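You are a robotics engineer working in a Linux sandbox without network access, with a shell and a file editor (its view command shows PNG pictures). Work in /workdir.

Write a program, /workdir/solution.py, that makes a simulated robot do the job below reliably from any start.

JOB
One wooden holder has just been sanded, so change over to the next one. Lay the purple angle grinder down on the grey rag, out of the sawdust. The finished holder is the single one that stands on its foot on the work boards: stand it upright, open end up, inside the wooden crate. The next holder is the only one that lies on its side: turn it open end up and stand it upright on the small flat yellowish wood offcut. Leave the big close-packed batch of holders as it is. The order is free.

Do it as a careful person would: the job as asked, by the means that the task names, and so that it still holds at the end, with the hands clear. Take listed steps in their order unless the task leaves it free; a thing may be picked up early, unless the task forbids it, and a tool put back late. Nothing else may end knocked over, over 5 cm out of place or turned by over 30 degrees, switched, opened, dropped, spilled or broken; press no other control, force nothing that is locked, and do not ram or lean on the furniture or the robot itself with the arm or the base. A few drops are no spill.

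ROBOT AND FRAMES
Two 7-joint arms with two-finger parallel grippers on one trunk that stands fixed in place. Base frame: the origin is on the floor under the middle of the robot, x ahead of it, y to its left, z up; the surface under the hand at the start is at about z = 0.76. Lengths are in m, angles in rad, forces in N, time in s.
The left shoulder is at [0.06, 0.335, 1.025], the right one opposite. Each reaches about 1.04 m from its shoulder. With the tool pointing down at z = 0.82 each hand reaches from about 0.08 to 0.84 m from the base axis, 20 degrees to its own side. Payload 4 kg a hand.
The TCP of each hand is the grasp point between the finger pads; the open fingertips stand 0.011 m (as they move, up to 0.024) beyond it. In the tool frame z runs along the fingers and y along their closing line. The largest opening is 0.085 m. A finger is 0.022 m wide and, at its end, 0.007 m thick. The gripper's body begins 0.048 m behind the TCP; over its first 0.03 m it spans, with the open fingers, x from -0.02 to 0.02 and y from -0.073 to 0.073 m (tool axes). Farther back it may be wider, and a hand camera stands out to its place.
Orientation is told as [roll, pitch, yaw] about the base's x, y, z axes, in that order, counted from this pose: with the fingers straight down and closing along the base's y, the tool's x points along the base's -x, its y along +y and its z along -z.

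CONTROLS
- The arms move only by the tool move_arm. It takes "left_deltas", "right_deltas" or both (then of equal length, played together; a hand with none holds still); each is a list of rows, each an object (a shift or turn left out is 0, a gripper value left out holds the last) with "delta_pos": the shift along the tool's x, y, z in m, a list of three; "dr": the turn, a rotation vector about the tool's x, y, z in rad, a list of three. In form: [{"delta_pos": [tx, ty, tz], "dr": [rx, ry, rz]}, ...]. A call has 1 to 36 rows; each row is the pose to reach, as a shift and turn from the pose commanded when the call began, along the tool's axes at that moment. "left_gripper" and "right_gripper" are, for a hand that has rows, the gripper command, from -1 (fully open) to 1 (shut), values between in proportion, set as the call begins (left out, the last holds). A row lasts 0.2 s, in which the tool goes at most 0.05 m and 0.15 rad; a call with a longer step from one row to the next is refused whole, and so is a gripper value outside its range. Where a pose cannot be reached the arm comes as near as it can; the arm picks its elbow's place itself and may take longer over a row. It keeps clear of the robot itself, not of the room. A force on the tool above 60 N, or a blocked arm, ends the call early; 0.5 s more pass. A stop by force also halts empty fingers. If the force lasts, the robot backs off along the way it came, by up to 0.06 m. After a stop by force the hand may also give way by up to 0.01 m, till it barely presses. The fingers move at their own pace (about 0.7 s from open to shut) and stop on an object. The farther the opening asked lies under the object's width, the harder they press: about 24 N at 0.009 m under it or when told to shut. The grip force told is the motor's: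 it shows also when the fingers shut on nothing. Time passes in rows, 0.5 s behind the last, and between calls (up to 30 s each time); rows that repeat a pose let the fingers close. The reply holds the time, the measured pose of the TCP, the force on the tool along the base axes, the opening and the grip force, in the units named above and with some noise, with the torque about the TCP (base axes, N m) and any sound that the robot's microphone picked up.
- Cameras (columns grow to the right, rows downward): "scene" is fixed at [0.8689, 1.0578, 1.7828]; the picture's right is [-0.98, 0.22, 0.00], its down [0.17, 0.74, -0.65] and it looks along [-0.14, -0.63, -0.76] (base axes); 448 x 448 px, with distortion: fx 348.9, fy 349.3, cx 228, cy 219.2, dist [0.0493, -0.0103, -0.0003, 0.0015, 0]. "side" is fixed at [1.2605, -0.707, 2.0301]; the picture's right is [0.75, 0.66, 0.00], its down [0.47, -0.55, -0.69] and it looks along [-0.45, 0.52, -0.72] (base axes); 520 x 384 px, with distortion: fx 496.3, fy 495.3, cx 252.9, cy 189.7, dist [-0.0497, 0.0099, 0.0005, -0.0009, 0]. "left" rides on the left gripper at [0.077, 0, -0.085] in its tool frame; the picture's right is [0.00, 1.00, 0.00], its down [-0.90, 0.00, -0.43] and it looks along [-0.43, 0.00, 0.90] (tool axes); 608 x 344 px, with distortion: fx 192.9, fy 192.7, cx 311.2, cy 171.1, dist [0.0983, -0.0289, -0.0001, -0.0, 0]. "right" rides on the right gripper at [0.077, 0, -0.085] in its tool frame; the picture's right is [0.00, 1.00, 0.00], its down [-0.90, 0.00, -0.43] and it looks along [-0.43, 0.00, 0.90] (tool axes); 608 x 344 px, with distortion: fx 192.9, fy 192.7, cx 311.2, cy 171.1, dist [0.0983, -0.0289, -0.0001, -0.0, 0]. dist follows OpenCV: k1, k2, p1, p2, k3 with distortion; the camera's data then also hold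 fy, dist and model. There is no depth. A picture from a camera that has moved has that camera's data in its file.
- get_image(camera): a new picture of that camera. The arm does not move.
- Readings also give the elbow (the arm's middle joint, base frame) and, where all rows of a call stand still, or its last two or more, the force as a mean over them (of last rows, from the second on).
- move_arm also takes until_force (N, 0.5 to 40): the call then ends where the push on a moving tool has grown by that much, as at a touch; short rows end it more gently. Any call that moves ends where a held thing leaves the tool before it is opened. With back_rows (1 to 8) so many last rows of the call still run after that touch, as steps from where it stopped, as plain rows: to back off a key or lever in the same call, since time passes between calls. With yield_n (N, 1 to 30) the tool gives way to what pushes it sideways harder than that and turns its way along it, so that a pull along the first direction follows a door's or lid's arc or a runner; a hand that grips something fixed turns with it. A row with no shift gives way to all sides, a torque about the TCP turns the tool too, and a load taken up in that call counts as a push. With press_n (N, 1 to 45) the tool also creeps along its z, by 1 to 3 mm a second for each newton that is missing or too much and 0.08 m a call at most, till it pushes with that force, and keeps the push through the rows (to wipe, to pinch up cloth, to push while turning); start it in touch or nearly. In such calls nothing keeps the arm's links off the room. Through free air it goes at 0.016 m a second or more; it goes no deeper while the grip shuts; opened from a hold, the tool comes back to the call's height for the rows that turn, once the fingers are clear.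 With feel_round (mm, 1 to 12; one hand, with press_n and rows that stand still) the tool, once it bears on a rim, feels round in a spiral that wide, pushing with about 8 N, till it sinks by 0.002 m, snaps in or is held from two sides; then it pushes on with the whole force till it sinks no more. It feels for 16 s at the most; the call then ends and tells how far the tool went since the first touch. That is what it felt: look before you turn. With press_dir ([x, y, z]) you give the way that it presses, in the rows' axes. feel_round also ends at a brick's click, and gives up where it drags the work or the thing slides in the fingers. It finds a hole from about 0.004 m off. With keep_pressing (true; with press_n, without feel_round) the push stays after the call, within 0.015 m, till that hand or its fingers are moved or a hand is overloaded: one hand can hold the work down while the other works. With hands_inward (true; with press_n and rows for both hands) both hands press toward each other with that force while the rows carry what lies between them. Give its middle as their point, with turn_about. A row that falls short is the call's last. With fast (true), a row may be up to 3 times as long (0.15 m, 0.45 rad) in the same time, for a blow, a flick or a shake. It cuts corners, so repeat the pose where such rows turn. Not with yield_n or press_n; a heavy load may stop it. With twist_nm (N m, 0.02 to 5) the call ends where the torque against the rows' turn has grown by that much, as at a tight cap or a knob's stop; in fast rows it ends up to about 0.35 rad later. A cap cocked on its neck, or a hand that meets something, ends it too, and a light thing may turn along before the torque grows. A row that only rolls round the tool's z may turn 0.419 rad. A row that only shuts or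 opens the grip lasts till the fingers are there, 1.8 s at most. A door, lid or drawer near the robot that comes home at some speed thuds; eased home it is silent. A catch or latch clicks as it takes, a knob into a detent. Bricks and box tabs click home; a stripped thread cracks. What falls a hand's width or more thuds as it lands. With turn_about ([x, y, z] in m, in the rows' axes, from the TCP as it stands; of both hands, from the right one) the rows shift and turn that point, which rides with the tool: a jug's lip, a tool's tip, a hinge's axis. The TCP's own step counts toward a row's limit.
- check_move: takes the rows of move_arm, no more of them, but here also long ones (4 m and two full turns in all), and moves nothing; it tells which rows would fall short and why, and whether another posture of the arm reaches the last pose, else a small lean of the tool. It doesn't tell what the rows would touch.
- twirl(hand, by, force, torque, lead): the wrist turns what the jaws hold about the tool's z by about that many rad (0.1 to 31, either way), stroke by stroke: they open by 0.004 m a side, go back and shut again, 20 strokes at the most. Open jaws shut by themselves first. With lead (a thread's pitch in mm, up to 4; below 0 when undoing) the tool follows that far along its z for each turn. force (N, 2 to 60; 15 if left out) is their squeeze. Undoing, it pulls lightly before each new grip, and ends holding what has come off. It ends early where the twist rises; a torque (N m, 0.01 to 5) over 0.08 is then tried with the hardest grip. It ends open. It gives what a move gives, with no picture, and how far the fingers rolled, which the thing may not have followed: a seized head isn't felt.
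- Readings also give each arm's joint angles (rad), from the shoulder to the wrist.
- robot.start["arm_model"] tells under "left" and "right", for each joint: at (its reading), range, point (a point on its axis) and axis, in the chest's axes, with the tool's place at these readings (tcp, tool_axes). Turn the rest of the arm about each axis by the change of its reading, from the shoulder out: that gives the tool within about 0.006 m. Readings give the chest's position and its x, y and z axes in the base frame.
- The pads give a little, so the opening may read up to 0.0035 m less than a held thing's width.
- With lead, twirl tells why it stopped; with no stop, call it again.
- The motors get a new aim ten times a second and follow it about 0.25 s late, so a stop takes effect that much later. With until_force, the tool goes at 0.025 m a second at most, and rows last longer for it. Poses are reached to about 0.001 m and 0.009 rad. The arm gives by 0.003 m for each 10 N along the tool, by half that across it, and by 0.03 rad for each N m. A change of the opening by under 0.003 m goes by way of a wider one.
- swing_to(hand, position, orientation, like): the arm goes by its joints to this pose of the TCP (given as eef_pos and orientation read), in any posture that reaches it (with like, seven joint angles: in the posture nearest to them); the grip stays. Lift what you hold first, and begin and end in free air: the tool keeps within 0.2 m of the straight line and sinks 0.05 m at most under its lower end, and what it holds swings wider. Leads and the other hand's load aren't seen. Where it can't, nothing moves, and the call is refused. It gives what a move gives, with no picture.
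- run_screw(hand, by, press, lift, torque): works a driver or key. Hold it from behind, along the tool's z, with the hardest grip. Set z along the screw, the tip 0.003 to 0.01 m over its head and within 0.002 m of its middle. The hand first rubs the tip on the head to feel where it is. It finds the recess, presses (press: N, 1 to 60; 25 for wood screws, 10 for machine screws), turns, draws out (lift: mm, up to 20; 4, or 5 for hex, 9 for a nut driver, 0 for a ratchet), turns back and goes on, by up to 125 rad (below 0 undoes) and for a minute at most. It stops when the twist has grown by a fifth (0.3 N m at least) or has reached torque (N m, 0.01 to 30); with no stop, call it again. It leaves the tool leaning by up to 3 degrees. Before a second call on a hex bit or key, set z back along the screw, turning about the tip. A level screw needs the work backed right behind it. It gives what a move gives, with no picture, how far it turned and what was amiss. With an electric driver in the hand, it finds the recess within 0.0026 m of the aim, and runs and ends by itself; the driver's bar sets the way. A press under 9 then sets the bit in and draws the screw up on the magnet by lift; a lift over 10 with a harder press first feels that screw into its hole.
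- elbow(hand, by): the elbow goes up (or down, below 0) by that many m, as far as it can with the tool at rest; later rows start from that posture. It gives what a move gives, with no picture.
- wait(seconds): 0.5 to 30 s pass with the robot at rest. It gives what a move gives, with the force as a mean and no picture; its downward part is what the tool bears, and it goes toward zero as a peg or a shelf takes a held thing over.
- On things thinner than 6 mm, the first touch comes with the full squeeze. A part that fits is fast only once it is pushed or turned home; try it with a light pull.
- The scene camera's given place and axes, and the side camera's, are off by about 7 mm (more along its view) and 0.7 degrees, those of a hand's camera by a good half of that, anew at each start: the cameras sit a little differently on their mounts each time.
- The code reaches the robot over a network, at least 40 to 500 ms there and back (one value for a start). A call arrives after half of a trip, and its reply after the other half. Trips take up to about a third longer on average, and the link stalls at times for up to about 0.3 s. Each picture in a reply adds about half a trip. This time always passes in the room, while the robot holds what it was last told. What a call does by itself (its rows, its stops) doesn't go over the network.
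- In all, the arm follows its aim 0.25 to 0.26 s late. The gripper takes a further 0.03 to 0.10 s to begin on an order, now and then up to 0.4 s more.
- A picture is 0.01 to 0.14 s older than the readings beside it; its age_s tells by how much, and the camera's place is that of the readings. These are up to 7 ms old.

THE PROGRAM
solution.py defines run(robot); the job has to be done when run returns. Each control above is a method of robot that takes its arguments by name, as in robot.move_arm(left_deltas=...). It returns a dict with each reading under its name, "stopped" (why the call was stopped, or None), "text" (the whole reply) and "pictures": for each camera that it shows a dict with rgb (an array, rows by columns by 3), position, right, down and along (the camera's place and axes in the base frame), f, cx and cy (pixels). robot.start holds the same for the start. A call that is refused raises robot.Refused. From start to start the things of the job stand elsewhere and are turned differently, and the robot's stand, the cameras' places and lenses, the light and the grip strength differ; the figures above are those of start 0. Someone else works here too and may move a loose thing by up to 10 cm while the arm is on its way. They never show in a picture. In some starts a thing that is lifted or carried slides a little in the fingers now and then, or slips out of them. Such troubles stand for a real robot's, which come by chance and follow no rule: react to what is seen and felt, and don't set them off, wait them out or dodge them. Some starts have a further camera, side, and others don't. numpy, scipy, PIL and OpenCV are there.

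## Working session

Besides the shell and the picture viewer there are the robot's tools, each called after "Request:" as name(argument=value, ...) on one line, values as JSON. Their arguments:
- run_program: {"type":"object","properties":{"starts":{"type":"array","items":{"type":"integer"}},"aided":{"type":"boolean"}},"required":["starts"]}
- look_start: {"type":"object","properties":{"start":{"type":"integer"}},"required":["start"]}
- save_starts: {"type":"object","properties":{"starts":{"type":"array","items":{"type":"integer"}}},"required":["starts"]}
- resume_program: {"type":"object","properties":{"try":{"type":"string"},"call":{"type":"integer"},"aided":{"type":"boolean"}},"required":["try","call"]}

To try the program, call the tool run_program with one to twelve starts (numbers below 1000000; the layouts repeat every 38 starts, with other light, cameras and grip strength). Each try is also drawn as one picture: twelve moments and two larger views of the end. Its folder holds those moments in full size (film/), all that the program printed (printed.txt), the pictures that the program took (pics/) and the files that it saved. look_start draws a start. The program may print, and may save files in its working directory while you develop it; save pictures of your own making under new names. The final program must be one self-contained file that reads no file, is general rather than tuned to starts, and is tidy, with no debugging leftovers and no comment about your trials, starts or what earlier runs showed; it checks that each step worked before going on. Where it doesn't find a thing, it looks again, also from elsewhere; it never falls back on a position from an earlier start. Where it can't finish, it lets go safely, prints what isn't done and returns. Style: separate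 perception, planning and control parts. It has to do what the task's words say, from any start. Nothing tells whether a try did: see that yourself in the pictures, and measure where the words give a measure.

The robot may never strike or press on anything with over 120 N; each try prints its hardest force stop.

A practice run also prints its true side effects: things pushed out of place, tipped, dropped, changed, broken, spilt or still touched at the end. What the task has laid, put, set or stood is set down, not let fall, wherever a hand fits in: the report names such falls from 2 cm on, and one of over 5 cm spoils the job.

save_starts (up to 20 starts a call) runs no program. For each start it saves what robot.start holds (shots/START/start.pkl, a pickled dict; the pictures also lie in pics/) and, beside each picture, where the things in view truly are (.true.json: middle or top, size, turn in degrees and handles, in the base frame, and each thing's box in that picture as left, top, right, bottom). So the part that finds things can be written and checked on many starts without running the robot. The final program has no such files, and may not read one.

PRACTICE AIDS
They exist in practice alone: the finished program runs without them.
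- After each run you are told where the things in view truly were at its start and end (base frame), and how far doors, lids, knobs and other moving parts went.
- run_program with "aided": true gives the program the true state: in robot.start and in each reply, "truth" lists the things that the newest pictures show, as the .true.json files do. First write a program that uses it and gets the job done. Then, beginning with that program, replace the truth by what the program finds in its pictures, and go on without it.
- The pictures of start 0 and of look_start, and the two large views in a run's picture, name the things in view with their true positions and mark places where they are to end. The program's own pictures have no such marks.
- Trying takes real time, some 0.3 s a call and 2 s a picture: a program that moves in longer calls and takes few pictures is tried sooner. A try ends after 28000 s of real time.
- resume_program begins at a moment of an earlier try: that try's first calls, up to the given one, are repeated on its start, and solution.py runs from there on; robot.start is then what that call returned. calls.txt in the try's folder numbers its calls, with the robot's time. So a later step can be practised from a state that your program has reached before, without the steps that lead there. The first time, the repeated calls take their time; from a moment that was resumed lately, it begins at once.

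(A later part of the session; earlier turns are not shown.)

```bash
cd /workdir && cat src/75_handling*
```

```text
# =============================================================================
# Handling: taking, carrying and setting down, checked by sight and touch
# =============================================================================

HOVER = 0.030           # a holder is held this high over its place for a last look
SAG = 0.020             # more room over the light offcut, for a holder that slides down in the fingers on the way
HOLDING_WIDTH = 0.045   # fingers that have come closer than this have lost their grip
PINCHING_WIDTH = 0.003  # down to this they may still have caught a holder by one wall


def squared(in_hand):
    """A holder's pose in the tool's frame once the pads have squared and centred it."""
    across = np.argmax(np.abs(in_hand.R[1, :2]))
    axis = np.cross(in_hand.R[:, across] * np.sign(in_hand.R[1, across]), (0, 1, 0))
    sine = max(np.linalg.norm(axis), 1e-9)
    straightened = Pose(R=turn(axis / sine * np.arcsin(sine))) @ in_hand
    return Pose(straightened.p * (1, 0, 1), straightened.R)


def fallen(name, pose, ground):
    """A thing as it would lie on the boards under this pose."""
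    if name == "grinder":
        return Pose((*pose.p[:2], ground + GRINDER_LYING_HEIGHT), pose.R)
    return holder_pose("lying", *pose.p[:2], heading_of(pose.z), ground)


class Handler:
    """The working hand, with what it holds."""

    def __init__(self, arm, lookout):
        self.arm, self.lookout = arm, lookout
        self.in_hand = None     # the held thing's pose in the tool's frame
        self.held_look = None
        self.dropped = set()    # things that have slipped out and not been set down since

    @property
    def scene(self):
        return self.lookout.scene

    @property
    def held(self):
        return self.lookout.held

    def load(self):
        if self.held is None:
            return None
        return balls_in(self.in_hand, GRINDER_BALLS if self.held == "grinder" else HOLDER_BALLS)

    def travel(self, goal, then=None, pace=1.0):
        """A load is kept low, so that a slip does little harm; the empty hand keeps above all loose things."""
        scene = self.scene
        above = scene.ground + (0.0 if self.held else 2 * HOLDER_HALF)
        boxes = scene.boxes(self.held) + (offcut_boxes(scene.offcut.shifted(SAG * UP)) if self.held else [])
        self.arm.travel(self.arm.reach.within(goal), whole_hand(self.arm.width, self.load()), boxes, above - 0.008,
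                        then, pace)

    def tool_for(self, target):
        return target @ self.in_hand.inverse()

    def still_holds(self):
        """Whether the thing is still between the fingers; notes where it is, or where it may have fallen."""
        name = self.held
        if name is not None:
            pose = self.arm.pose @ self.in_hand
            if self.arm.width < HOLDING_WIDTH:
                pose, self.lookout.held = fallen(name, pose, self.scene.ground), None
                self.dropped.add(name)
            setattr(self.scene, name, pose)
        return self.held is not None

    def check_hold(self):
        name = self.held
        if not self.still_holds():
            raise Trouble(f"the {NAMES[name]} has slipped out of the fingers")

    def grasp(self, name, pick):
        """Shuts the fingers on a thing, looking at it twice on the way in."""
        arm = self.arm
        grip = getattr(self.scene, name).inverse() @ pick
        self.travel(pick.backed(APPROACH), then=pick)
        for distance in (0.06, 0.0):
            if not self.lookout.confirm(name):
                raise Trouble(f"the {NAMES[name]} is no longer where it was")
            if arm.feel_towards((getattr(self.scene, name) @ grip).backed(distance), 4.0):
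                raise Trouble(f"the fingers touched something on the way to the {NAMES[name]}")
        arm.set_fingers(shut=True)
        if not HOLDING_WIDTH < arm.width < MAX_OPENING - 0.005:
            raise Trouble(f"the fingers missed the {NAMES[name]}")
        self.lookout.held, self.in_hand = name, arm.pose.inverse() @ getattr(self.scene, name)

    def release(self):
        """Opens the fingers and backs out along them."""
        if self.still_holds():
            self.dropped.discard(self.held)
        self.arm.set_fingers(shut=False)
        self.lookout.held = None
        self.arm.move(self.arm.pose.backed(APPROACH), 0.4)

    def let_go_safely(self):
        """Frees the hand after trouble. A holder goes to a bare spot; a loose one straight down if there is room."""
        arm, name = self.arm, self.held
        arm.pause()
        holds_holder = self.still_holds() and name in HOLDERS
        if holds_holder and (firmly_seated(self.in_hand) or not over_a_rest(self.scene, name)):
            with suppress(Trouble):
                self.put_holder(lambda reach, scene: resting_places(reach, scene, name))
        if arm.shut and arm.width > PINCHING_WIDTH:
            if name == "grinder":
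                self.lower_grinder()
            else:
                arm.feel_towards(arm.pose.shifted((self.scene.ground - arm.pose.p[2]) * UP), 2.5, 0.12)
            self.release()
        elif arm.shut:
            arm.set_fingers(shut=False)

    # ---- holders

    def look_at_held_holder(self):
        arm = self.arm
        view = arm.look()
        arm.pause()
        self.check_hold()
        sighting = self.held_look.find(view, arm.pose, self.in_hand)
        if sighting.score < 0.22:
            raise Trouble("the holder's seat in the fingers is not seen")
        self.in_hand = arm.pose.inverse() @ sighting.pose

    def drag_holder(self, name, touch, target):
        """Presses on a lying holder with the shut fingers and draws it along."""
        arm = self.arm
        arm.set_fingers(shut=True)
        self.travel(touch.backed(0.05), then=touch)
        if not arm.feel_towards(touch.backed(0.01), 3.0) and not arm.feel_towards(touch.shifted(-0.015 * UP), 3.0, 0.1):
            raise Trouble(f"the fingers missed the {NAMES[name]}")
        arm.stroke(target.p - getattr(self.scene, name).p, 10.0)
        setattr(self.scene, name, target)
        arm.move(arm.pose.backed(APPROACH).shifted(0.02 * UP), 0.4)
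        arm.set_fingers(shut=False)

    def slide_holder(self, target):
        """Moves the held holder just clear of the boards, turned as it is, and sets it down again."""
        arm = self.arm
        end = arm.pose.shifted(target.p - getattr(self.scene, self.held).p)
        arm.shift(0.015 * UP, 0.3)
        arm.move(end.shifted(0.015 * UP), 0.4)
        self.check_hold()
        arm.feel_towards(end.shifted(-0.015 * UP), 2.5, 0.08)
        self.release()

    def take_holder(self, name, pick):
        self.grasp(name, pick)
        self.in_hand = squared(self.in_hand)
        self.held_look = HeldHolder(self.arm.look(), self.arm.pose @ self.in_hand)
        self.arm.shift(HOVER * UP, 0.4)
        self.look_at_held_holder()
        if not firmly_seated(self.in_hand):
            raise Trouble("the holder has slid to the ends of the fingers")

    def put_holder(self, places_of, support=None):
        """Sets the held holder down at the best of the places, after a look at their support."""
        def best_target():
            places = places_of(self.arm.reach, self.scene)
            return plan_placing(self.arm.reach, self.arm.joints, self.scene, self.held, places, self.in_hand.inverse())

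        if support is not None:
            self.look_at_support(support, self.tool_for(best_target()))
        for _ in range(3):
            target, seat = best_target(), self.in_hand
            self.travel(self.tool_for(target.shifted(HOVER * UP)), then=self.tool_for(target), pace=0.6)
            self.look_at_held_holder()
            if angle_between(seat, self.in_hand) < deg(5) and np.linalg.norm(seat.p - self.in_hand.p) < 0.008:
                break
        self.set_down(target)

    def look_at_support(self, support, tool):
        arm = self.arm
        balls, boxes = whole_hand(arm.width, self.load()), self.scene.boxes(self.held)
        inner = plan_drawing_in(arm.reach, arm.pose, balls, boxes)
        if gap(inner.p, arm.pose.p) > 0.01:
            arm.move(inner, 0.6)
        self.travel(plan_glance(arm.reach, arm.joints, self.scene, support, tool, balls, boxes), pace=0.8)
        self.look_at_held_holder()
        if not self.lookout.confirm(support, self.load()):
            self.lookout.locate(support, self.load())
            self.look_at_held_holder()

    def set_down(self, target):
        arm, name, tool = self.arm, self.held, self.tool_for(target)
        arm.move(tool.shifted(HOVER * UP), 0.4)
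        touched = arm.feel_towards(tool.shifted(-0.018 * UP), 2.5, 0.08)
        self.check_hold()
        if not touched or arm.pose.p[2] - tool.p[2] > 0.022:
            arm.shift(HOVER * UP, 0.4)
            raise Trouble("the holder did not meet its support where it should")
        self.release()
        setattr(self.scene, name, target)

    # ---- crate

    def shift_crate(self, shift):
        """Slides the crate with the shut fingers, drawing or pushing it by its near wall; tells how far they went."""
        arm = self.arm
        tool, way = hand_at_wall(arm.reach, self.scene, shift), unit(shift)
        arm.set_fingers(shut=True)
        self.travel(tool.shifted(0.07 * UP), then=tool)
        if not self.lookout.confirm("crate") or arm.feel_towards(tool, 4.0):
            raise Trouble("the crate is no longer where it was")
        arm.feel_towards(tool.shifted(0.03 * way), 3.5, 0.1)
        touch = arm.pose
        with suppress(Trouble):
            arm.shift(shift + (0.012 if in_crate(self.scene.crate, tool.p) else 0.002) * way, 0.2)
        went = (arm.pose.p - touch.p) * (1, 1, 0)
        arm.shift(-0.015 * way, 0.5)
        arm.shift(0.08 * UP, 0.5)
        arm.set_fingers(shut=False)
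        return went

    # ---- grinder

    def slide_grinder(self, target):
        """Slides it along the boards, taking a part of its weight."""
        self.arm.shift((target.p - self.scene.grinder.p) * (1, 1, 0) + 0.003 * UP, 0.3)
        self.check_hold()
        self.lower_grinder()
        self.release()

    def carry_grinder(self, target):
        arm = self.arm
        arm.shift(GRINDER_CARRY_HEIGHT * UP, 0.3)
        self.check_hold()
        arm.move(self.tool_for(target).shifted(GRINDER_CARRY_HEIGHT * UP), 0.5)
        self.check_hold()
        self.lower_grinder()
        self.release()

    def lower_grinder(self):
        """Lowers it until the hand is rid of its weight."""
        arm = self.arm
        lowest = self.scene.ground + GRINDER_LYING_HEIGHT - 0.012
        if arm.pose.p[2] > lowest + 0.035:
            arm.feel_towards(arm.pose.shifted((lowest - arm.pose.p[2]) * UP), 6.0, 0.12)
        for _ in range(40):
            if arm.force[2] > -1.5 or arm.pose.p[2] < lowest - 0.02:
                break
            arm.sink(np.clip(-arm.force[2] / 3500, 0.002, 0.004))
```

```bash
cd /workdir && cat src/80_job*
```

```text
# =============================================================================
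# The job
# =============================================================================

ROUNDS = 3
MOVES_PER_STEP = 16


@dataclass
class Step:
    thing: str
    concerns: tuple     # what has to be looked at again after trouble, in this order
    goal: str
    advance: object     # makes one move towards the goal
    in_place: object


class Job:
    """The steps of the change-over, each carried on until the pictures show it done."""

    def __init__(self, robot):
        self.arm, self.idle_arm = Arm(robot, "left"), Arm(robot, "right")
        self.lookout = Lookout(self.arm)
        self.hand = Handler(self.arm, self.lookout)
        self.crate_drawn = np.zeros(3)
        self.steps = [
            Step("finished", ("crate", "finished"), "standing the finished holder in the crate",
                 self.move_finished, self.finished_in_crate),
            Step("crate", ("crate",), "pushing the crate back", self.push_crate_back, self.crate_in_place),
            Step("next", ("next", "offcut"), "standing the next holder on the offcut",
                 self.move_next, self.next_on_offcut),
            Step("grinder", ("grinder",), "laying the grinder on the rag", self.move_grinder, self.grinder_on_rag)]

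    @property
    def scene(self):
        return self.lookout.scene

    def move_holder(self, name, places_of, support):
        """One transfer of a holder; the support, if one is named, is looked at on the way."""
        hand, reach = self.hand, self.arm.reach
        transfer = plan_holder(reach, self.scene, name, places_of(reach, self.scene))
        if transfer.kind == "drag":
            hand.drag_holder(name, transfer.pick, transfer.target)
        elif transfer.kind == "slide":
            hand.grasp(name, transfer.pick)
            hand.slide_holder(transfer.target)
        else:
            hand.take_holder(name, transfer.pick)
            if transfer.kind == "rest":
                hand.put_holder(lambda reach, scene: Places(Pose.stack([transfer.target]), np.zeros(1)))
            else:
                hand.put_holder(places_of, support)
            if self.lookout.confirm(name):
                return
        self.lookout.locate(name)

    def move_crate(self, shift):
        before = self.scene
        went = self.hand.shift_crate(shift)
        self.lookout.scene = with_crate_at(before, before.crate.shifted(went))
        try:
            self.lookout.locate("crate")
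        finally:
            self.crate_drawn += self.scene.crate.p - before.crate.p
            self.lookout.scene = with_crate_at(before, self.scene.crate)

    def move_finished(self):
        scene = self.scene
        shift = plan_crate_pull(self.arm.reach, scene)
        if not shift.any():
            self.move_holder("finished", crate_places, None if in_crate(scene.crate, scene.finished.p) else "crate")
        elif in_the_way(self.arm.reach, scene, shift):
            aside = resting_places(self.arm.reach, with_crate_at(scene, scene.crate.shifted(shift)), "finished")
            self.move_holder("finished", lambda reach, scene: aside, None)
        else:
            self.move_crate(shift)

    def finished_in_crate(self):
        return upright(self.scene.finished) and in_crate(self.scene.crate, self.scene.finished.p)

    def push_crate_back(self):
        self.move_crate(-self.crate_drawn)

    def crate_in_place(self):
        return np.linalg.norm(self.crate_drawn) < 0.025

    def move_next(self):
        self.move_holder("next", offcut_places, "offcut")

    def next_on_offcut(self):
        holder = self.scene.next
        return (upright(holder) and gap(holder.p, self.scene.offcut.p) < 0.015
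                and holder.p[2] - HOLDER_HALF > self.scene.ground + OFFCUT_HEIGHT / 2)

    def move_grinder(self):
        transfer = plan_grinder(self.arm.reach, self.scene)
        self.hand.grasp("grinder", transfer.pick)
        if transfer.kind == "slide":
            self.hand.slide_grinder(transfer.target)
        else:
            self.hand.carry_grinder(transfer.target)
        self.lookout.locate("grinder")
        self.lookout.locate_rag()

    def grinder_on_rag(self):
        return gap(self.scene.grinder.p, self.scene.rag.middle) < 0.045

    def is_done(self, step):
        """A thing that has fallen into its place has yet to be set down there."""
        return self.scene is not None and step.in_place() and step.thing not in self.hand.dropped

    def work_on(self, step):
        for _ in range(MOVES_PER_STEP):
            if self.is_done(step):
                return
            try:
                step.advance()
            except NoPlan:
                raise
            except Trouble as trouble:
                print(f"Trouble with {step.goal}: {trouble}.")
                self.hand.let_go_safely()
                for name in step.concerns:
                    look = self.lookout.locate if name == step.thing else self.lookout.inspect
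                    look(name)

    def undone(self):
        return [step for step in self.steps if not self.is_done(step)]

    def work(self):
        for arm in (self.arm, self.idle_arm):
            arm.move(arm.high(arm.pose))
        for arm in (self.idle_arm, self.arm):
            arm.swing(arm.home)
        self.lookout.survey()
        for _ in range(ROUNDS):
            for step in self.steps:
                try:
                    self.work_on(step)
                except Trouble as trouble:
                    print(f"Putting off {step.goal}: {trouble}.")
                    self.hand.let_go_safely()
            for name in HOLDERS:
                self.lookout.inspect(name)
            if not self.undone():
                return

    def run(self):
        try:
            self.work()
        except Exception as error:    # whatever has gone wrong, the hand has to let go
            print(f"Giving up: {error}.")
        if self.scene is not None:
            with suppress(Trouble):
                self.hand.let_go_safely()
                self.hand.travel(self.arm.home)
        for step in self.undone():
            print(f"Not done: {step.goal}.")


def run(robot):
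    Job(robot).run()
```

```bash
cd /workdir && cat src/60_arm* src/70_look*
```

```text
# =============================================================================
# Control
# =============================================================================

TOOL_DOWN = np.diag([-1.0, 1.0, -1.0])
ROW_SHIFT, ROW_TURN = 0.030, 0.10
CALL_ROWS = 30
CALL_SIZE = 13          # in full-sized rows: the elbow sags as the tool moves, and is raised between calls
SWING_HEIGHT = 1.18
JAM_FORCE = 30.0        # N: more than any load here asks for


class Shortfall(Trouble):
    """The arm cannot follow a way in its present posture."""


class Arm:
    """One arm with its gripper and camera, and its latest readings."""

    def __init__(self, robot, side):
        self.robot, self.side = robot, side
        self.reach = Reach(robot.start, side)
        self.home = Pose((0.45, 0.46 * self.reach.mirror, 1.20), tool_axes(0.0, deg(30)))
        self.mount = Pose()
        self.shut = False
        self._read(robot.start)

    def _read(self, reply):
        def reading(name):
            return np.array(reply[f"{self.side}_{name}"], float)

        axes = Rotation.from_euler("xyz", reading("orientation")).as_matrix() @ TOOL_DOWN
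        self.pose, self.joints, self.elbow = Pose(reading("eef_pos"), axes), reading("joint angles"), reading("elbow")
        self.force = reading("mean force" if f"{self.side}_mean force" in reply else "force")
        self.width = float(reading("width"))
        self.stopped = reply.get("stopped")

    def _command(self, control, **arguments):
        try:
            self._read(control(**arguments))
        except self.robot.Refused as refusal:
            raise Shortfall(f"the robot refused: {refusal}") from refusal

    def _rows(self, poses):
        return {f"{self.side}_deltas": [{"delta_pos": self.pose.local(pose.p).tolist(),
                                         "dr": rotvec_of(self.pose.R.T @ pose.R).tolist()} for pose in poses]}

    def _straight(self, goal):
        return self.reach.within(between(self.pose, goal, np.linspace(0, 1, 40)))

    @staticmethod
    def _calls(leg, pace):
        """The leg cut into calls, each an array of poses for rows that ease in and out."""
        spins = Rotation.from_matrix(leg.R)
        sizes = np.maximum(np.linalg.norm(np.diff(leg.p, axis=0), axis=1) / ROW_SHIFT,
                           (spins[1:] * spins[:-1].inv()).magnitude() / ROW_TURN) / pace
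        progress = np.r_[0, np.cumsum(sizes + 1e-6)]
        calls = int(np.ceil(progress[-1] / min(CALL_ROWS, CALL_SIZE / pace)))
        rows = np.arange(int(np.ceil(progress[-1] / calls)) + 2)
        speeds = np.minimum(1, np.minimum(rows + 1, len(rows) - rows) / 2.5)
        for call in range(calls):
            at = np.minimum((call + np.cumsum(speeds) / speeds.sum()) / calls, 1) * progress[-1]
            yield Pose(np.transpose([np.interp(at, progress, v) for v in leg.p.T]),
                       Slerp(progress, spins)(at).as_matrix())

    def _check_stop(self):
        if self.stopped:
            raise Trouble(f"the arm was stopped: {self.stopped}")

    def _run(self, poses, **manner):
        start = self.pose
        self._command(self.robot.move_arm, **self._rows(poses), **manner)
        self._check_stop()
        if np.linalg.norm(self.force) > JAM_FORCE:
            self.pose = poses[-1]    # rows count from the commanded pose
            self._command(self.robot.move_arm, **self._rows([*poses[-2::-1], start]))
            raise Trouble("the hand has run into something")
        if np.linalg.norm(self.pose.p - poses[-1].p) > 0.025 or angle_between(self.pose, poses[-1]) > 0.2:
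            raise Shortfall("the arm fell short")

    def move(self, goal, pace=1.0):
        for poses in self._calls(self._straight(goal), pace):
            self._run(poses)

    def shift(self, by, pace=1.0):
        self.move(self.pose.shifted(by), pace)

    def stroke(self, by, force):
        """Shifts the tool while it presses downwards with this force."""
        for poses in self._calls(self._straight(self.pose.shifted(by)), 0.2):
            self._run(poses.shifted((self.pose.p[2] - poses.p[0, 2]) * UP), press_n=force,
                      press_dir=(-self.pose.R[2]).tolist())

    def feel_towards(self, goal, force, pace=0.2):
        """Creeps to the goal; tells whether a touch of that force ended the move."""
        for poses in self._calls(self._straight(goal), pace):
            self._command(self.robot.move_arm, until_force=force, **self._rows(poses))
            if self.stopped:
                return True
        return False

    def _check_way(self, poses):
        try:
            reply = self.robot.check_move(**self._rows(poses))
        except self.robot.Refused as refusal:
            raise Shortfall(f"the robot refused: {refusal}") from refusal
        if any("fall short" in key for key in reply):
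            raise Shortfall("the arm would fall short")

    def _raise_elbow(self):
        if np.linalg.norm(self.elbow - self.reach.elbow(self.pose)) > 0.06:
            try:
                self._command(self.robot.elbow, hand=self.side, by=0.3)
            except Shortfall:
                return
            self._check_stop()

    def _follow(self, legs, pace):
        for leg in legs:
            if np.linalg.norm(leg.p - self.pose.p, axis=1).max() > 0.002 or angle_between(leg[-1], self.pose) > 0.015:
                for poses in self._calls(leg, pace):
                    self._check_way(poses)
                    self._run(poses)
                    self._raise_elbow()

    def high(self, pose):
        return self.reach.within(pose.shifted(max(SWING_HEIGHT - pose.p[2], 0) * UP), 0.03)

    def swing(self, goal):
        """Goes by its joints into the posture with the elbow up. Both ends must be high above the bench."""
        self._command(self.robot.swing_to, hand=self.side, position=goal.p.tolist(),
                      orientation=Rotation.from_matrix(goal.R @ TOOL_DOWN).as_euler("xyz").tolist(),
                      like=self.reach.joints(goal).tolist())
        self._check_stop()

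    def _unwind(self, goal, balls, boxes, pace):
        """Rises, and swings into a fresh posture above the goal; by way of home if it has to."""
        ways = [[self._straight(clear), self.reach.within(between(clear, self.high(clear), np.linspace(0, 1, 20)))]
                for clear in (self.pose, self.pose.backed(0.06))]
        way = max(ways, key=lambda legs: min(0.02, *(clearance(leg, balls, boxes).min() for leg in legs)))
        try:
            self._follow(way, pace)
        except Shortfall:
            with suppress(Shortfall):
                self.move(self.high(self.pose), 0.5)
            if self.pose.p[2] < SWING_HEIGHT - 0.05:
                raise
        try:
            self.swing(self.high(goal))
        except Shortfall:
            with suppress(Shortfall):
                self._follow([self._straight(Pose(self.home.p, self.pose.R))], pace)
            self.swing(self.home)

    def travel(self, goal, balls, boxes, above, then=None, pace=1.0):
        """Goes to the goal clear of the boxes, in a posture from which the pose `then` can be reached."""
        wound_up = abs(self.joints[2]) > 1.9 and not self.shut
        for attempt in range(3):
            with suppress(Shortfall):
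                if attempt or wound_up:
                    self._unwind(goal, balls, boxes, pace)
                self._follow(plan_route(self.reach, self.pose, self.joints, goal, balls, boxes, above), pace)
                if then is not None:
                    self._check_way(between(goal, then, (0.5, 1)))
                return
        raise Trouble("the arm cannot get there")

    def set_fingers(self, shut):
        self.shut = shut
        self._command(self.robot.move_arm, **self._rows([self.pose] * 5), **{f"{self.side}_gripper": 1 if shut else -1})

    def pause(self):
        """Lets the fingers settle, and reads them anew."""
        self._command(self.robot.wait, seconds=0.5)

    def sink(self, by):
        """Goes a small step down and stays there a moment, for a steady reading of the force."""
        self._command(self.robot.move_arm, **self._rows([self.pose.shifted(-by * UP)] * 4))

    def look(self, load=None):
        """A view from the hand's camera; `load` are the balls of a held thing that hides part of it."""
        picture = self.robot.get_image(camera=self.side)["pictures"][self.side]
        balls = hand_balls(self.width)
        view = View(picture, balls if load is None else np.vstack([balls, load]))
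        view.pose = view.given @ self.mount
        return view


# =============================================================================
# Looking about: the camera is taken to where the scene needs checking
# =============================================================================

# Tool places (x, y, z, heading, lean, roll; degrees) from which the left hand's camera covers the bench.
SURVEY = [(0.42, 0.50, 1.14, -40, 20, 0), (0.40, 0.65, 1.12, 40, 20, 0), (0.55, 0.85, 1.12, 20, 35, 0),
          (0.72, 0.65, 1.20, 10, 50, 0), (0.72, 0.35, 1.20, 35, 45, 0), (0.82, 0.22, 1.12, -10, 50, 0),
          (0.70, -0.02, 1.10, -5, 40, -30), (0.52, 0.18, 1.12, -50, 25, 0)]
SECOND_SURVEY = [(0.45, 0.30, 1.15, 0, 20, 0), (0.70, 0.10, 1.15, -30, 40, 0), (0.90, 0.35, 1.15, 0, 60, 0),
                 (0.85, 0.70, 1.18, 25, 60, 0), (0.62, 0.75, 1.15, 60, 35, 0), (0.48, 0.55, 1.15, 10, 20, 0)]

MODELS = {"crate": CRATE_WIRES, "offcut": OFFCUT_WIRES, "finished": HOLDER_WIRES, "next": HOLDER_WIRES,
          "grinder": GRINDER_BODY}
LEAST_SCORE = {"crate": 0.22, "offcut": 0.35, "finished": 0.27, "next": 0.27, "grinder": 0.25}
LEEWAY = {"crate": 0.015, "offcut": 0.008, "finished": 0.015, "next": 0.015, "grinder": 0.022}
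COVERS = {"offcut": ("next", HOLDER_BALLS), "rag": ("grinder", GRINDER_BALLS)}


def beyond_doubt(name, sighting):
    return sighting is not None and sighting.score > 1.55 * LEAST_SCORE[name]


def trusted(name, sighting):
    if sighting is None or sighting.score < LEAST_SCORE[name]:
        raise Trouble(f"the {NAMES[name]} is not seen")
    return sighting.pose


class Lookout:
    """Keeps the scene up to date. `load` are the balls of a thing in the hand, if there is one."""

    def __init__(self, arm):
        self.arm = arm
        self.scene = None
        self.held = None

    def _views_from(self, tools, name=None, load=None):
        arm, scene, views = self.arm, self.scene, []
        boxes, above = ([], 0.0) if scene is None else (scene.boxes(self.held), search_height(scene, name))
        for tool in tools:
            with suppress(Trouble):
                arm.travel(tool, whole_hand(arm.width, load), boxes, above)
                views.append(arm.look(load))
        return views or [arm.look(load)]

    def _tour(self, places, name=None, load=None):
        return self._views_from([Pose(place[:3], tool_axes(*deg(place[3:]))) for place in places], name, load)

    def _close_views(self, scene, name, count, load=None):
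        """Views of a thing from near by, without what may have been put on it."""
        arm = self.arm
        tools = plan_viewpoints(arm.reach, arm.joints, scene, name, count, arm.width, load)
        views = self._views_from(tools, name, load)
        if name in COVERS and load is None:
            cover, balls = COVERS[name]
            return [view.screened(balls_in(getattr(scene, cover), balls)) for view in views]
        return views

    def survey(self):
        views = self._tour(SURVEY)
        try:
            self._first_scene(views)
        except Trouble:
            self._first_scene(views + self._tour(SECOND_SURVEY))

    def _first_scene(self, views):
        self.arm.mount, ground = calibrate(views)
        crate = trusted("crate", find_crate(views, ground))
        bench = BenchMap(views, ground, crate)
        rag = find_rag(views, ground, crate, bench)
        if rag is None:
            raise Trouble("the rag is not seen")
        holders = [trusted(name, next((sighting for sighting in find_holders(views, ground, stance, crate=crate)
                                       if not in_crate(crate, sighting.pose.p)), None))
                   for name, stance in (("finished", "standing"), ("next", "lying"))]
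        self.scene = Scene(ground, crate, *holders, trusted("offcut", find_offcut(views, ground, crate=crate)),
                           trusted("grinder", find_grinder(views, ground, crate=crate)), rag, bench)

    def _find(self, name, views, near):
        scene = self.scene
        if name == "crate":
            return find_crate(views, scene.ground, near)
        if name == "offcut":
            return find_offcut(views, scene.ground, near, scene.crate)
        if name == "grinder":
            return find_grinder(views, scene.ground, near, scene.crate)
        return self._find_holder(name, views, near)

    def _find_holder(self, name, views, near):
        """The holder that is not the other one, on the boards, in the crate, or on the offcut or the rag."""
        crate, ground = self.scene.crate, self.scene.ground
        other = self.scene.next if name == "finished" else self.scene.finished
        found = [sighting for rise, stance in itertools.product((0.0, CRATE_FLOOR, OFFCUT_HEIGHT), STANCES)
                 for sighting in find_holders(views, ground + rise, stance, near, crate, 4)
                 if gap(sighting.pose.p, other.p) > 0.05
                 and clearance(sighting.pose, HOLDER_BALLS, crate_boxes(crate)) > -0.012]
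        best = best_of(found)
        if beyond_doubt(name, best) or best is None:
            return best
        leaning = best_of(fit_leaning_holder(views, sighting.pose, crate)
                          for sighting in sorted(found, key=lambda sighting: -sighting.score)[:4])
        leaning.score -= 0.07    # so free a fit finds some lines anywhere
        return best_of([best, leaning])

    def locate(self, name, load=None):
        """Looks for a thing where it was last and, unless it is plain to see there, all over the bench."""
        views = self._close_views(self.scene, name, 3, load)
        sighting = self._find(name, views, getattr(self.scene, name).p)
        if not beyond_doubt(name, sighting):
            guess = self._find(name, views + self._tour(SECOND_SURVEY, name, load), None)
            if guess is not None:
                views = self._close_views(replace(self.scene, **{name: guess.pose}), name, 3, load)
                sighting = best_of([sighting, self._find(name, views, guess.pose.p)])
        setattr(self.scene, name, trusted(name, sighting))

    def confirm(self, name, load=None, views=None):
        """Whether a picture from here shows a thing where it was; of a holder, notes where exactly."""
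        known, crate = getattr(self.scene, name), None if name == "crate" else self.scene.crate
        sighting = MODELS[name].track(views or [self.arm.look(load)], known, crate)
        off = gap(sighting.pose.p, known.p) / LEEWAY[name]
        if off > 1 or sighting.score < LEAST_SCORE[name] * (1 + off / 2):
            return False
        if name in HOLDERS:
            setattr(self.scene, name, sighting.pose)
        return True

    def inspect(self, name):
        """Goes to see whether a thing is still where it was, and finds it if not."""
        if not self.confirm(name, views=self._close_views(self.scene, name, 1)):
            self.locate(name)

    def locate_rag(self):
        scene = self.scene
        rag = find_rag(self._close_views(scene, "rag", 2), scene.ground, scene.crate, scene.bench, scene.rag.middle)
        if rag is None:
            views = self._tour(SURVEY)
            scene.bench = BenchMap(views, scene.ground, scene.crate)
            rag = find_rag(views, scene.ground, scene.crate, scene.bench)
        if rag is None:
            raise Trouble("the rag is not seen")
        scene.rag = rag
```

```bash
cd /workdir && cat src/54_crate* src/56_grinder* && cat dev/lib.py dev/t_shove.py dev/slant.py dev/rec.py
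```

```text
# =============================================================================
# Planning: drawing a far crate within reach, and pushing it back
# =============================================================================

CRATE_RIM_BALLS = np.array([(*(a + (b - a) * share), z, 0.001) for a, b in np.array(rectangle(*CRATE_HALF))
                            for share in np.arange(0, 1, 0.05) for z in (0.015, 0.06)])
CRATE_GRIPS = GRIPS[(GRIPS.z[:, 2] < -0.45) & (GRIPS.R[:, 2, 0] >= 0)]
HOPELESS = 20.0     # the cost of what is out of reach, so that it can be put right by more than one pull


def with_crate_at(scene, crate):
    """The scene after the crate has been moved, with what is in it."""
    inside = in_crate(scene.crate, scene.finished.p)
    return replace(scene, crate=crate,
                   finished=crate @ scene.crate.inverse() @ scene.finished if inside else scene.finished)


def wall_point(crate, outward):
    """Where a line from the crate's middle in this direction comes out of its wall, and the wall's normal."""
    k = np.argmax([level(crate.yaw + k * np.pi / 2) @ outward for k in range(4)])
    normal = level(crate.yaw + k * np.pi / 2)
    return crate.p + CRATE_HALF[k % 2] * outward / (outward @ normal), normal


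def hand_at_wall(reach, scene, shift):
    """A pose of the shut hand just off the near wall's top slat, from which it can move the crate by this shift."""
    pulling = shift @ (reach.shoulder - scene.crate.p) > 0
    point, normal = wall_point(scene.crate, shift if pulling else -shift)
    aside = wrap(reach.heading_to(point) - heading_of(-normal))
    options, costs = [], []
    for lean, share, off, depth in itertools.product(deg(np.arange(15, 56, 5)), (0, 0.3, 0.6, 1),
                                                     np.arange(0.02, 0.085, 0.004), (0.018, 0.012, 0.006)):
        options.append(Pose(point + (-off if pulling else off) * normal + (CRATE_HEIGHT - depth) * UP,
                            tool_axes(heading_of(-normal) + share * aside, lean)))
        costs.append(lean + 0.3 * abs(share * aside) + 5 * off - 40 * depth)
    tools = Pose.stack(options)
    cost = (reach.cost(tools) + reach.cost(tools.shifted(shift + 0.025 * unit(shift))) + costs
            + tightness(clearance(tools, whole_hand(0.0), scene.boxes()), 0.008, 0.009))
    if not np.isfinite(cost.min()):
        raise NoPlan("the crate's wall cannot be reached")
    return tools[np.argmin(cost)]


def can_shift(reach, scene, shift):
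    try:
        hand_at_wall(reach, scene, shift)
    except NoPlan:
        return False
    return True


def floor_cost(reach, scene):
    """The cost of standing the finished holder in the crate, and of first taking it out if it has fallen in."""
    boxes, holder = scene.boxes("finished"), scene.finished
    cost = best_places(reach, crate_places(reach, scene), CRATE_GRIPS, boxes)[0].min()
    if in_crate(scene.crate, holder.p) and np.isfinite(cost):
        middle = Pose((*scene.crate.p[:2], holder.p[2]), holder.R)
        there, moved = holder_access(reach, Pose.stack([holder, middle]), GRIPS, boxes).min((1, 2))
        cost += min(there, 3 + min(moved, 3) + fingertip_poses(reach, holder, boxes)[0].min())
    return min(cost, HOPELESS)


def shut_off(reach, scene):
    """Whether the finished holder is on the boards where the hand cannot get at it."""
    holder, boxes = scene.finished, scene.boxes("finished")
    if in_crate(scene.crate, holder.p) or np.isfinite(holder_access(reach, Pose.stack([holder]), GRIPS, boxes)).any():
        return False
    last_resort = slanted_picks if stance_of(holder) == "standing" else fingertip_poses
    return not np.isfinite(last_resort(reach, holder, boxes)[0]).any()


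def in_the_way(reach, scene, shift):
    """Whether the finished holder has to be put aside before the crate is drawn by this shift."""
    if in_crate(scene.crate, scene.finished.p):
        return False
    way = Pose(scene.crate.p + np.outer(np.linspace(0, 1, 11), shift), scene.crate.R)
    room = clearance(way, CRATE_RIM_BALLS, holder_boxes(scene.finished))
    return room.min() < min(room[0] - 0.002, 0.015) or shut_off(reach, with_crate_at(scene, way[-1]))


def plan_crate_pull(reach, scene):
    """The shift of the crate that best brings its floor and the finished holder within reach; it may be zero."""
    stuck = shut_off(reach, scene)
    best, best_shift = floor_cost(reach, scene) + HOPELESS * stuck, np.zeros(3)
    others = scene.boxes("crate", "bench", "finished")
    towards = unit((reach.shoulder - scene.crate.p) * (1, 1, 0))
    for normal in (level(scene.crate.yaw + k * np.pi / 2) for k in range(4)):
        if normal @ towards < 0.4 or not can_shift(reach, scene, 0.02 * normal):
            continue
        for distance in np.arange(0.02, 0.21, 0.02):
            crate = scene.crate.shifted(distance * normal)
            cost = 1.0 + 3 * distance + tightness(clearance(crate, CRATE_RIM_BALLS, others), 0.008, 0.025)
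            if cost >= best:
                break
            cost += floor_cost(reach, with_crate_at(scene, crate))
            if cost < best and in_the_way(reach, scene, distance * normal):
                cost += np.inf if stuck else 2 * REGRIP_COST
            if cost < best:
                best, best_shift = cost, distance * normal
    if best >= HOPELESS and not best_shift.any():
        raise NoPlan("the holder or the crate's floor is out of reach, and drawing the crate nearer does not help")
    return best_shift


# =============================================================================
# Planning: moving the grinder
# =============================================================================

GRINDER_BALANCE = 0.030        # its centre of weight, along its axis
GRINDER_WEIGHT = 15.5          # N
GRINDER_CARRY_HEIGHT = 0.070   # above where it lies
GRINDER_BEARINGS = np.array([GRINDER_PAD, (GRINDER_TAIL + 0.025, 0, 0), (GRINDER_NECK, 0, 0)])
CORD_BALLS = np.array([(GRINDER_TAIL - back, 0, 0, radius) for back, radius in ((0.03, 0.02), (0.07, 0.04))])


def axis_frame(grinder):
    """The grinder's frame without its roll about its own axis."""
    return flat_pose(*grinder.p, grinder.yaw)


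def grinder_grips(grinder, spots):
    """Grips across the body at these spots along it, in the grinder's frame, with their costs.

    A steeper lean would bring the palm onto the switch."""
    grips, costs, leans = [], [], deg((-10, 0, 10, 15, 20, 24, 28))
    for along, lean, tip, roll in itertools.product(spots, leans, deg((0, -8, 8)), (0, np.pi)):
        grips.append(Pose((along, 0, 0), turn([tip, 0, 0]) @ tool_axes(0.0, lean, roll)))
        costs.append(ramp(lean, deg(15), deg(30)) ** 2 + 3 * abs(tip) + 0.3 * (roll > 0) + 5 * abs(along - spots[0]))
    return grinder.inverse() @ axis_frame(grinder) @ Pose.stack(grips), np.array(costs)


def carrying_grips(grinder):
    """At the centre of weight, or just behind the switch if that has rolled to the side."""
    switch_aside = abs(grinder.R[2, 2]) < 0.75
    return grinder_grips(grinder, [0.012 if switch_aside else GRINDER_BALANCE])


def carrying_cost(reach, tools, boxes):
    spare = np.minimum(reach.payload(tools), reach.payload(tools.shifted(GRINDER_CARRY_HEIGHT * UP))) - GRINDER_WEIGHT
    return access_cost(reach, tools, boxes) + tightness(spare, 1.0, 3.0)


def plan_grinder_placing(reach, scene, grips):
    """For each grip, the cost and the grinder's pose of its best placing.

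    As much of it as may be lies on the cloth. Its tail stays on the side that it comes from,
    or the cord would sweep the rag."""
    targets, costs = [], []
    for spin, dx, dy in itertools.product(deg(np.arange(-70, 91, 10)), *[np.linspace(-0.02, 0.02, 5)] * 2):
        target = Pose((*(scene.rag.middle + (dx, dy)), scene.ground + GRINDER_LYING_HEIGHT),
                      scene.grinder.spun(spin).R)
        margins = [cv2.pointPolygonTest(scene.rag.outline, (x, y), True) for x, y, _ in target.place(GRINDER_BEARINGS)]
        targets.append(target)
        cord_drawn = gap(*(pose.place((GRINDER_TAIL, 0, 0)) for pose in (target, scene.grinder)))
        costs.append(0.2 * abs(spin) + 15 * cord_drawn + 2000 * (dx * dx + dy * dy)
                     + ramp(np.array(margins), 0.015, -0.035).sum())
    targets, things = Pose.stack(targets), scene.boxes("grinder", "rag", "bench")
    costs += (tightness(clearance(targets, GRINDER_BALLS, things), 0.012, 0.05)
              + 2 * ramp(clearance(targets, CORD_BALLS, things), 0.04, -0.02))
    cost = carrying_cost(reach, targets[:, None] @ grips, scene.boxes("grinder", "rag")) + costs[:, None]
    return cost.min(0), targets[cost.argmin(0)]


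def plan_grinder_slide(reach, scene):
    """A slide that brings the grinder near enough for the arm to lift it."""
    lifts, lift_cost = carrying_grips(scene.grinder)

    def onward_cost(targets):
        return np.min(carrying_cost(reach, targets[:, None] @ lifts, scene.boxes("grinder")) + lift_cost, 1)

    grips, costs = grinder_grips(scene.grinder, [GRINDER_BALANCE - 0.02, -0.01, -0.035])
    picks = scene.grinder @ grips
    costs += access_cost(reach, picks, scene.boxes("grinder", "rag"))
    return plan_slide(reach, scene, "grinder", GRINDER_BALLS, picks, costs, onward_cost)


def plan_grinder(reach, scene):
    """The next transfer of the grinder: onto the rag if the arm can lift it where it lies, else a slide."""
    grips, cost = carrying_grips(scene.grinder)
    picks = scene.grinder @ grips
    cost += carrying_cost(reach, picks, scene.boxes("grinder", "rag"))
    if not np.isfinite(cost).any():
        return plan_grinder_slide(reach, scene)
    place_cost, targets = plan_grinder_placing(reach, scene, grips)
    grip = np.argmin(cost + place_cost)
    if not np.isfinite(cost[grip] + place_cost[grip]):
        raise NoPlan("the rag cannot be reached with the grinder")
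    return Transfer(picks[grip], targets[grip], "place")
import sys,pickle,time,glob,os
for _f in sorted(glob.glob('/workdir/src/*.py')): exec(compile(open(_f).read(),_f,'exec'))
def tr(truth,name,f=lambda t:True):
    for t in truth:
        if t['name']==name and f(t): return t
def overlay(v,items,scale=1):
    im=cv2.resize(np.ascontiguousarray(v.rgb[...,::-1]).astype(np.uint8),None,fx=scale,fy=scale,interpolation=cv2.INTER_CUBIC)
    for W,pose in items:
        P=pose.place(W.points); s=v.pose.p-P
        vis=np.maximum((W.faces@pose.R.T*s).sum(1),(W.other_faces@pose.R.T*s).sum(1))>0
        for q in (v.project(P[vis])+0.5)*scale-0.5: cv2.circle(im,(int(round(q[0])),int(round(q[1]))),0 if scale<2 else 1,(0,255,0),-1)
    return im
def survey(f):
    D=pickle.load(open(f,'rb'))
    V=[View(s['pic'],hand_balls(0.085)) for s in D['shots'] if s['hand']=='left']
    c=f+'.cal'
    if os.path.exists(c): p,R,z=pickle.load(open(c,'rb')); M=Pose(p,R)
    else: M,z=calibrate(V); pickle.dump((M.p,M.R,z),open(c,'wb'))
    for v in V: v.pose=v.given@M
    T=D['start']['truth']+sum((s['truth'] for s in D['shots']),[])
    return V,M,z,T,D
sys.path.insert(0,'/workdir/dev')
class FakeBench:
    def __init__(s,bare,off): s.bare,s.off=bare,off
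    def margin(s,p): p=np.asarray(p)[...,:2]-s.off; return np.minimum(np.minimum(p[...,0]-0.325,1.13-p[...,0]),1.05-p[...,1])
def true_scene(s):
    import summ
    T=summ.truth(s); z=0.782
    c=tr(T,'crate'); h=tr(T,'rough wooden holder',lambda t:t['tilt']<30); l=tr(T,'rough wooden holder',lambda t:t['tilt']>30); o=tr(T,'wood offcut'); g=tr(T,'angle grinder'); r=tr(T,'grey rag')
    G=Grid((-0.15,0.15),(-0.2,0.15),0.004); rag=G.points(0)[...,:2].reshape(-1,2); O=(np.array([[.725,.086],[.695,.205],[.645,.28],[.535,.275],[.511,.043]])-[.6,.189]).astype(np.float32); rag=np.array([p for p in rag if cv2.pointPolygonTest(O,tuple(p),False)>0])+r['centre'][:2]; rag=Rag(cv2.convexHull(rag.astype(np.float32)),np.array(r['centre'][:2])+[0.006,-0.005])
    off=np.array(l['centre'][:2])-[0.635,0.82]
    bare=Grid((0.38,1.1),(0.1,0.95),0.032).points(0)[...,:2].reshape(-1,2)+off
    S=Scene(z,flat_pose(*c['top'][:2],z,deg(c['yaw'])),holder_pose('standing',*h['centre'][:2],deg(h['yaw']),z),holder_pose('lying',*l['centre'][:2],deg(110),z),flat_pose(*o['centre'][:2],z,deg(o['yaw'])),flat_pose(*g['centre'],deg(-4)),rag,FakeBench(bare,off))
    return S,pickle.load(open(f'/workdir/shots/{s}/start.pkl','rb'))
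def ld(tool): return f"({tool.p[0]:.2f},{tool.p[1]:.2f},{tool.p[2]:.2f} h{np.degrees(heading_of(tool.z)):.0f} l{np.degrees(np.arccos(-tool.z[2])):.0f}{'^' if tool.R[2,0]>0 else 'v'})"
class Log:
    def __init__(self,run):
        f=f'/workdir/runs/{run}/log.pkl'; D=pickle.load(open(f,'rb')); self.start=D['start']; self.log=D['log']; self.run=run
        self.pics=[i for i,(n,k,r) in enumerate(self.log,1) if n=='get_image']
        c=f+'.cal'
        if os.path.exists(c): p,R,self.z=pickle.load(open(c,'rb')); self.M=Pose(p,R)
        else:
            self.M=Pose(); self.M,self.z=calibrate([self.view(i) for i in self.pics[:8]]); pickle.dump((self.M.p,self.M.R,self.z),open(c,'wb'))
    def reading(self,i):
        for n,k,r in self.log[:i][::-1]:
            if isinstance(r,dict) and 'left_eef_pos' in r: return r
    def tool(self,i):
        r=self.reading(i); return Pose(r['left_eef_pos'],Rotation.from_euler('xyz',r['left_orientation']).as_matrix()@TOOL_DOWN)
    def picture(self,i): return self.log[i-1][2]['pictures']['left']
    def view(self,i,**k):
        v=View(self.picture(i),hand_balls(self.reading(i)['left_width']),**k); v.pose=v.given@self.M; return v
    def truth(self,i): return self.log[i-1][2].get('truth') or []
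def sheet(ims,cols,f='/workdir/pics/sheet.png'):
    ims=list(ims)
    while len(ims)%cols: ims.append(ims[0]*0)
    cv2.imwrite(f,np.vstack([np.hstack(ims[i:i+cols]) for i in range(0,len(ims),cols)]))
import sys; sys.path.insert(0,'/workdir/dev')
from lib import *
# standing holder displaced by up to 10 cm: is there a plan?
def simulate(reach,S,log):
    for k in range(10):
        shift=plan_crate_pull(reach,S); places=None
        if shift.any():
            if not in_the_way(reach,S,shift): S=with_crate_at(S,S.crate.shifted(shift)); log.append(f'pull{np.linalg.norm(shift):.2f}@{np.degrees(heading_of(shift)):.0f}'); continue
            places=resting_places(reach,with_crate_at(S,S.crate.shifted(shift)),'finished'); log.append('aside')
        t=plan_holder(reach,S,'finished',places or crate_places(reach,S)); g=S.finished.inverse()@t.pick
        log.append(t.kind+ld(t.pick)[-10:]+f's{np.degrees(np.arccos(np.abs(g.inverse().R[1,:2]).max().clip(0,1))):.0f}')
        S=replace(S,finished=t.target)
        if t.kind=='place' and places is None: return log
    raise NoPlan('loop')
def rounds(reach,S):
    log=[]
    try: return simulate(reach,S,log)
    except NoPlan: pass
    log=['LATER']
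    S=replace(S,next=offcut_places(reach,S).poses[6],grinder=flat_pose(*S.rag.middle,S.grinder.p[2],deg(45)))
    try: return simulate(reach,S,log)
    except NoPlan as e: return f'FAIL {log} {str(e)[:50]}'
if __name__=='__main__':
  rng=np.random.default_rng(int(sys.argv[1])); n=int(sys.argv[2]); ok=0; tot=0
  for s in [int(x) for x in sys.argv[3:]]:
    S,st=true_scene(s); reach=Reach(st,'left')
    for k in range(n):
        while True:
            d=rng.uniform(0.05,0.1)*level(rng.uniform(0,2*np.pi))
            h=S.finished.shifted(d).spun(rng.uniform(-.5,.5))
            if clearance(h,HOLDER_BALLS,S.boxes('finished','bench'))>0.0 and S.bench.margin(h.p)>0.015 and gap(h.p,reach.shoulder)<1.035:
                if not os.environ.get('HARD') or gap(h.p,reach.shoulder)>0.98 or clearance(h,HOLDER_BALLS,S.boxes('finished','bench'))<0.08 or rng.random()<0.003: break
        t0=time.time(); tot+=1
        r=rounds(reach,replace(S,finished=h)); ok+=not isinstance(r,str)
        print(s,h.p[:2].round(3),f'{np.degrees(h.yaw):.0f}',f'd={gap(h.p,reach.shoulder):.2f} gap {clearance(h,HOLDER_BALLS,crate_boxes(S.crate)):.3f}',r if isinstance(r,str) else ' '.join(r),f'{time.time()-t0:.0f}s',flush=True)
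  print(ok,tot)


# ---- dev tail: force the steepest slanted slide on the finished holder, then stop
def slanted_picks(reach, holder, boxes):
    return holder_picks(reach, holder, boxes, np.outer(deg((30, -30)), UP), (0.0, 0.005, -0.005))
def _work(self):
    for arm in (self.arm, self.idle_arm): arm.move(arm.high(arm.pose))
    for arm in (self.idle_arm, self.arm): arm.swing(arm.home)
    self.lookout.survey()
    for k in range(2):
        try:
            t = plan_holder_slide(self.arm.reach, self.scene, "finished")
            print('Try', ld(t.pick), (self.scene.finished.inverse()@t.pick).p.round(3), t.target.p.round(3), np.degrees(self.scene.finished.yaw))
            self.hand.grasp("finished", t.pick); print('Try width', self.arm.width); self.hand.slide_holder(t.target)
        except Trouble as e:
            print('Trouble', e); self.hand.let_go_safely()
        self.lookout.locate("finished"); print('Try now', self.scene.finished.p.round(3), np.degrees(self.scene.finished.yaw), stance_of(self.scene.finished))
Job.work=_work


# ---- dev tail: record calls
import pickle as _pk
class _Rec:
    def __init__(self, robot):
        self._r=robot; self.start=robot.start; self.Refused=robot.Refused; self.log=[]; self.truth=list(robot.start.get('truth') or []); self.t=0; self.last=[]
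    def __getattr__(self,name):
        f=getattr(self._r,name)
        def call(**kw):
            try: r=f(**kw)
            except self._r.Refused as e:
                self.log.append((name,kw,str(e))); print('   REFUSED',name,e); raise
            self.log.append((name,kw,r)); self.t=r.get('time_s',self.t)
            if r.get('truth'): self.truth=list(r['truth'])+self.truth; self.last=list(r['truth'])
            if r.get('stopped') and 'until_force' not in kw: print('   STOP',len(self.log),name,r['stopped'])
            if name=='check_move' and any('fall short' in k for k in r): print('   CHECK',len(self.log),r['text'][28:150].replace('\n',' '))
            for k in r:
                if 'sound' in k or 'heard' in k: print('   SOUND',len(self.log),k,r[k])
            return r
        return call
def tr(truth,name,f=lambda t:True):
    for t in truth:
        if t['name']==name and f(t): return t
def ld(tool): return f"({tool.p[0]:.3f},{tool.p[1]:.3f},{tool.p[2]:.3f} h{np.degrees(heading_of(tool.z)):.0f} l{np.degrees(np.arccos(np.clip(-tool.z[2],-1,1))):.0f}{'^' if tool.R[2,0]>0 else 'v'})"
_run=run
def run(robot):
    rec=_Rec(robot); _R[0]=rec
    try: _run(rec)
    finally: _pk.dump(dict(start=dict(robot.start),log=rec.log),open('log.pkl','wb'))
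def _trace():
    import time
    def err(name,pose,rec):
        key={'finished':'rough wooden holder','next':'rough wooden holder','offcut':'wood offcut','grinder':'angle grinder','crate':'crate'}[name]
        T=[t for t in rec.last if t['name']==key]
        if not T: return ''
        c=lambda t:np.array(t.get('centre',t.get('top')))
        t=min(T,key=lambda t:np.linalg.norm(c(t)-pose.p))
        return f" err{np.round((pose.p-c(t))*1000).astype(int).tolist()} tilt {np.degrees(np.arccos(np.clip(pose.z[2],-1,1))):.0f}/{t.get('tilt')}"
    def wrapm(cls,m,fmt):
        f=getattr(cls,m)
        def g(self,*a,**k):
            r=f(self,*a,**k); print(f'{len(_R[0].log):4d}',m,fmt(self,r,*a,**k)); return r
        setattr(cls,m,g)
    def wrapf(n,fmt):
        f=globals()[n]
        def g(*a,**k):
            r=f(*a,**k); s=fmt(r,*a,**k)
            if s is not None: print(f'{len(_R[0].log):4d}',n,s)
            return r
        globals()[n]=g
    sure=trusted
    def _sure(name,s):
        print(f'{len(_R[0].log):4d} see',name,None if s is None else f'{s.score:.2f} {s.pose.p.round(3)}'+err(name,s.pose,_R[0])); return sure(name,s)
    globals()['trusted']=_sure
    wrapm(Model,'track',lambda self,r,v,p,c=None:f"{r.score:.2f} d{np.round((r.pose.p-p.p)*1000).astype(int).tolist()}"+err({id(CRATE_WIRES):'crate',id(OFFCUT_WIRES):'offcut',id(GRINDER_BODY):'grinder'}.get(id(self),'next'),r.pose,_R[0]))
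    wrapm(HeldHolder,'find',lambda self,r,v,t,h:f"{r.score:.2f} d{np.round((r.pose.p-(t@h).p)*1000).astype(int).tolist()} {np.degrees(angle_between(r.pose,t@h)):.0f}deg"+err('next',r.pose,_R[0]))
    wrapf('plan_holder',lambda r,re,S,n,*a:f'{ld(r.pick)} skew {np.degrees(np.arccos(np.abs((r.pick.inverse()@getattr(S,n)).R[1,:2]).max().clip(0,1))):.0f} -> {r.target.p.round(3)} {r.kind}')
    wrapf('plan_grinder',lambda r,*a:f'{ld(r.pick)} -> {r.target.p.round(3)} {r.kind}')
    wrapf('plan_crate_pull',lambda r,*a:r.round(3) if r.any() else None)
    wrapf('find_rag',lambda r,*a:None if r is None else f'{r.middle.round(3)} area {cv2.contourArea(r.outline):.3f}')
    wrapm(Arm,'feel_towards',lambda self,r,g,*a:f'{r} left {np.linalg.norm(g.p-self.pose.p)*1000:.0f}mm {ld(self.pose)}')
    wrapm(Handler,'grasp',lambda self,r,n,p:f'{self.arm.width}')
    wrapm(Arm,'swing',lambda self,r,g:ld(g))
_R=[None]; _trace()
import builtins as _b
_out=open('trace.txt','w')
def print(*a):
    _b.print(*a,file=_out,flush=True)
    if str(a[0]).startswith(('Putt','Giv','Try','Trou','Not','   STOP','   REF','   SOU')): _b.print(len(_R[0].log),*a)
```

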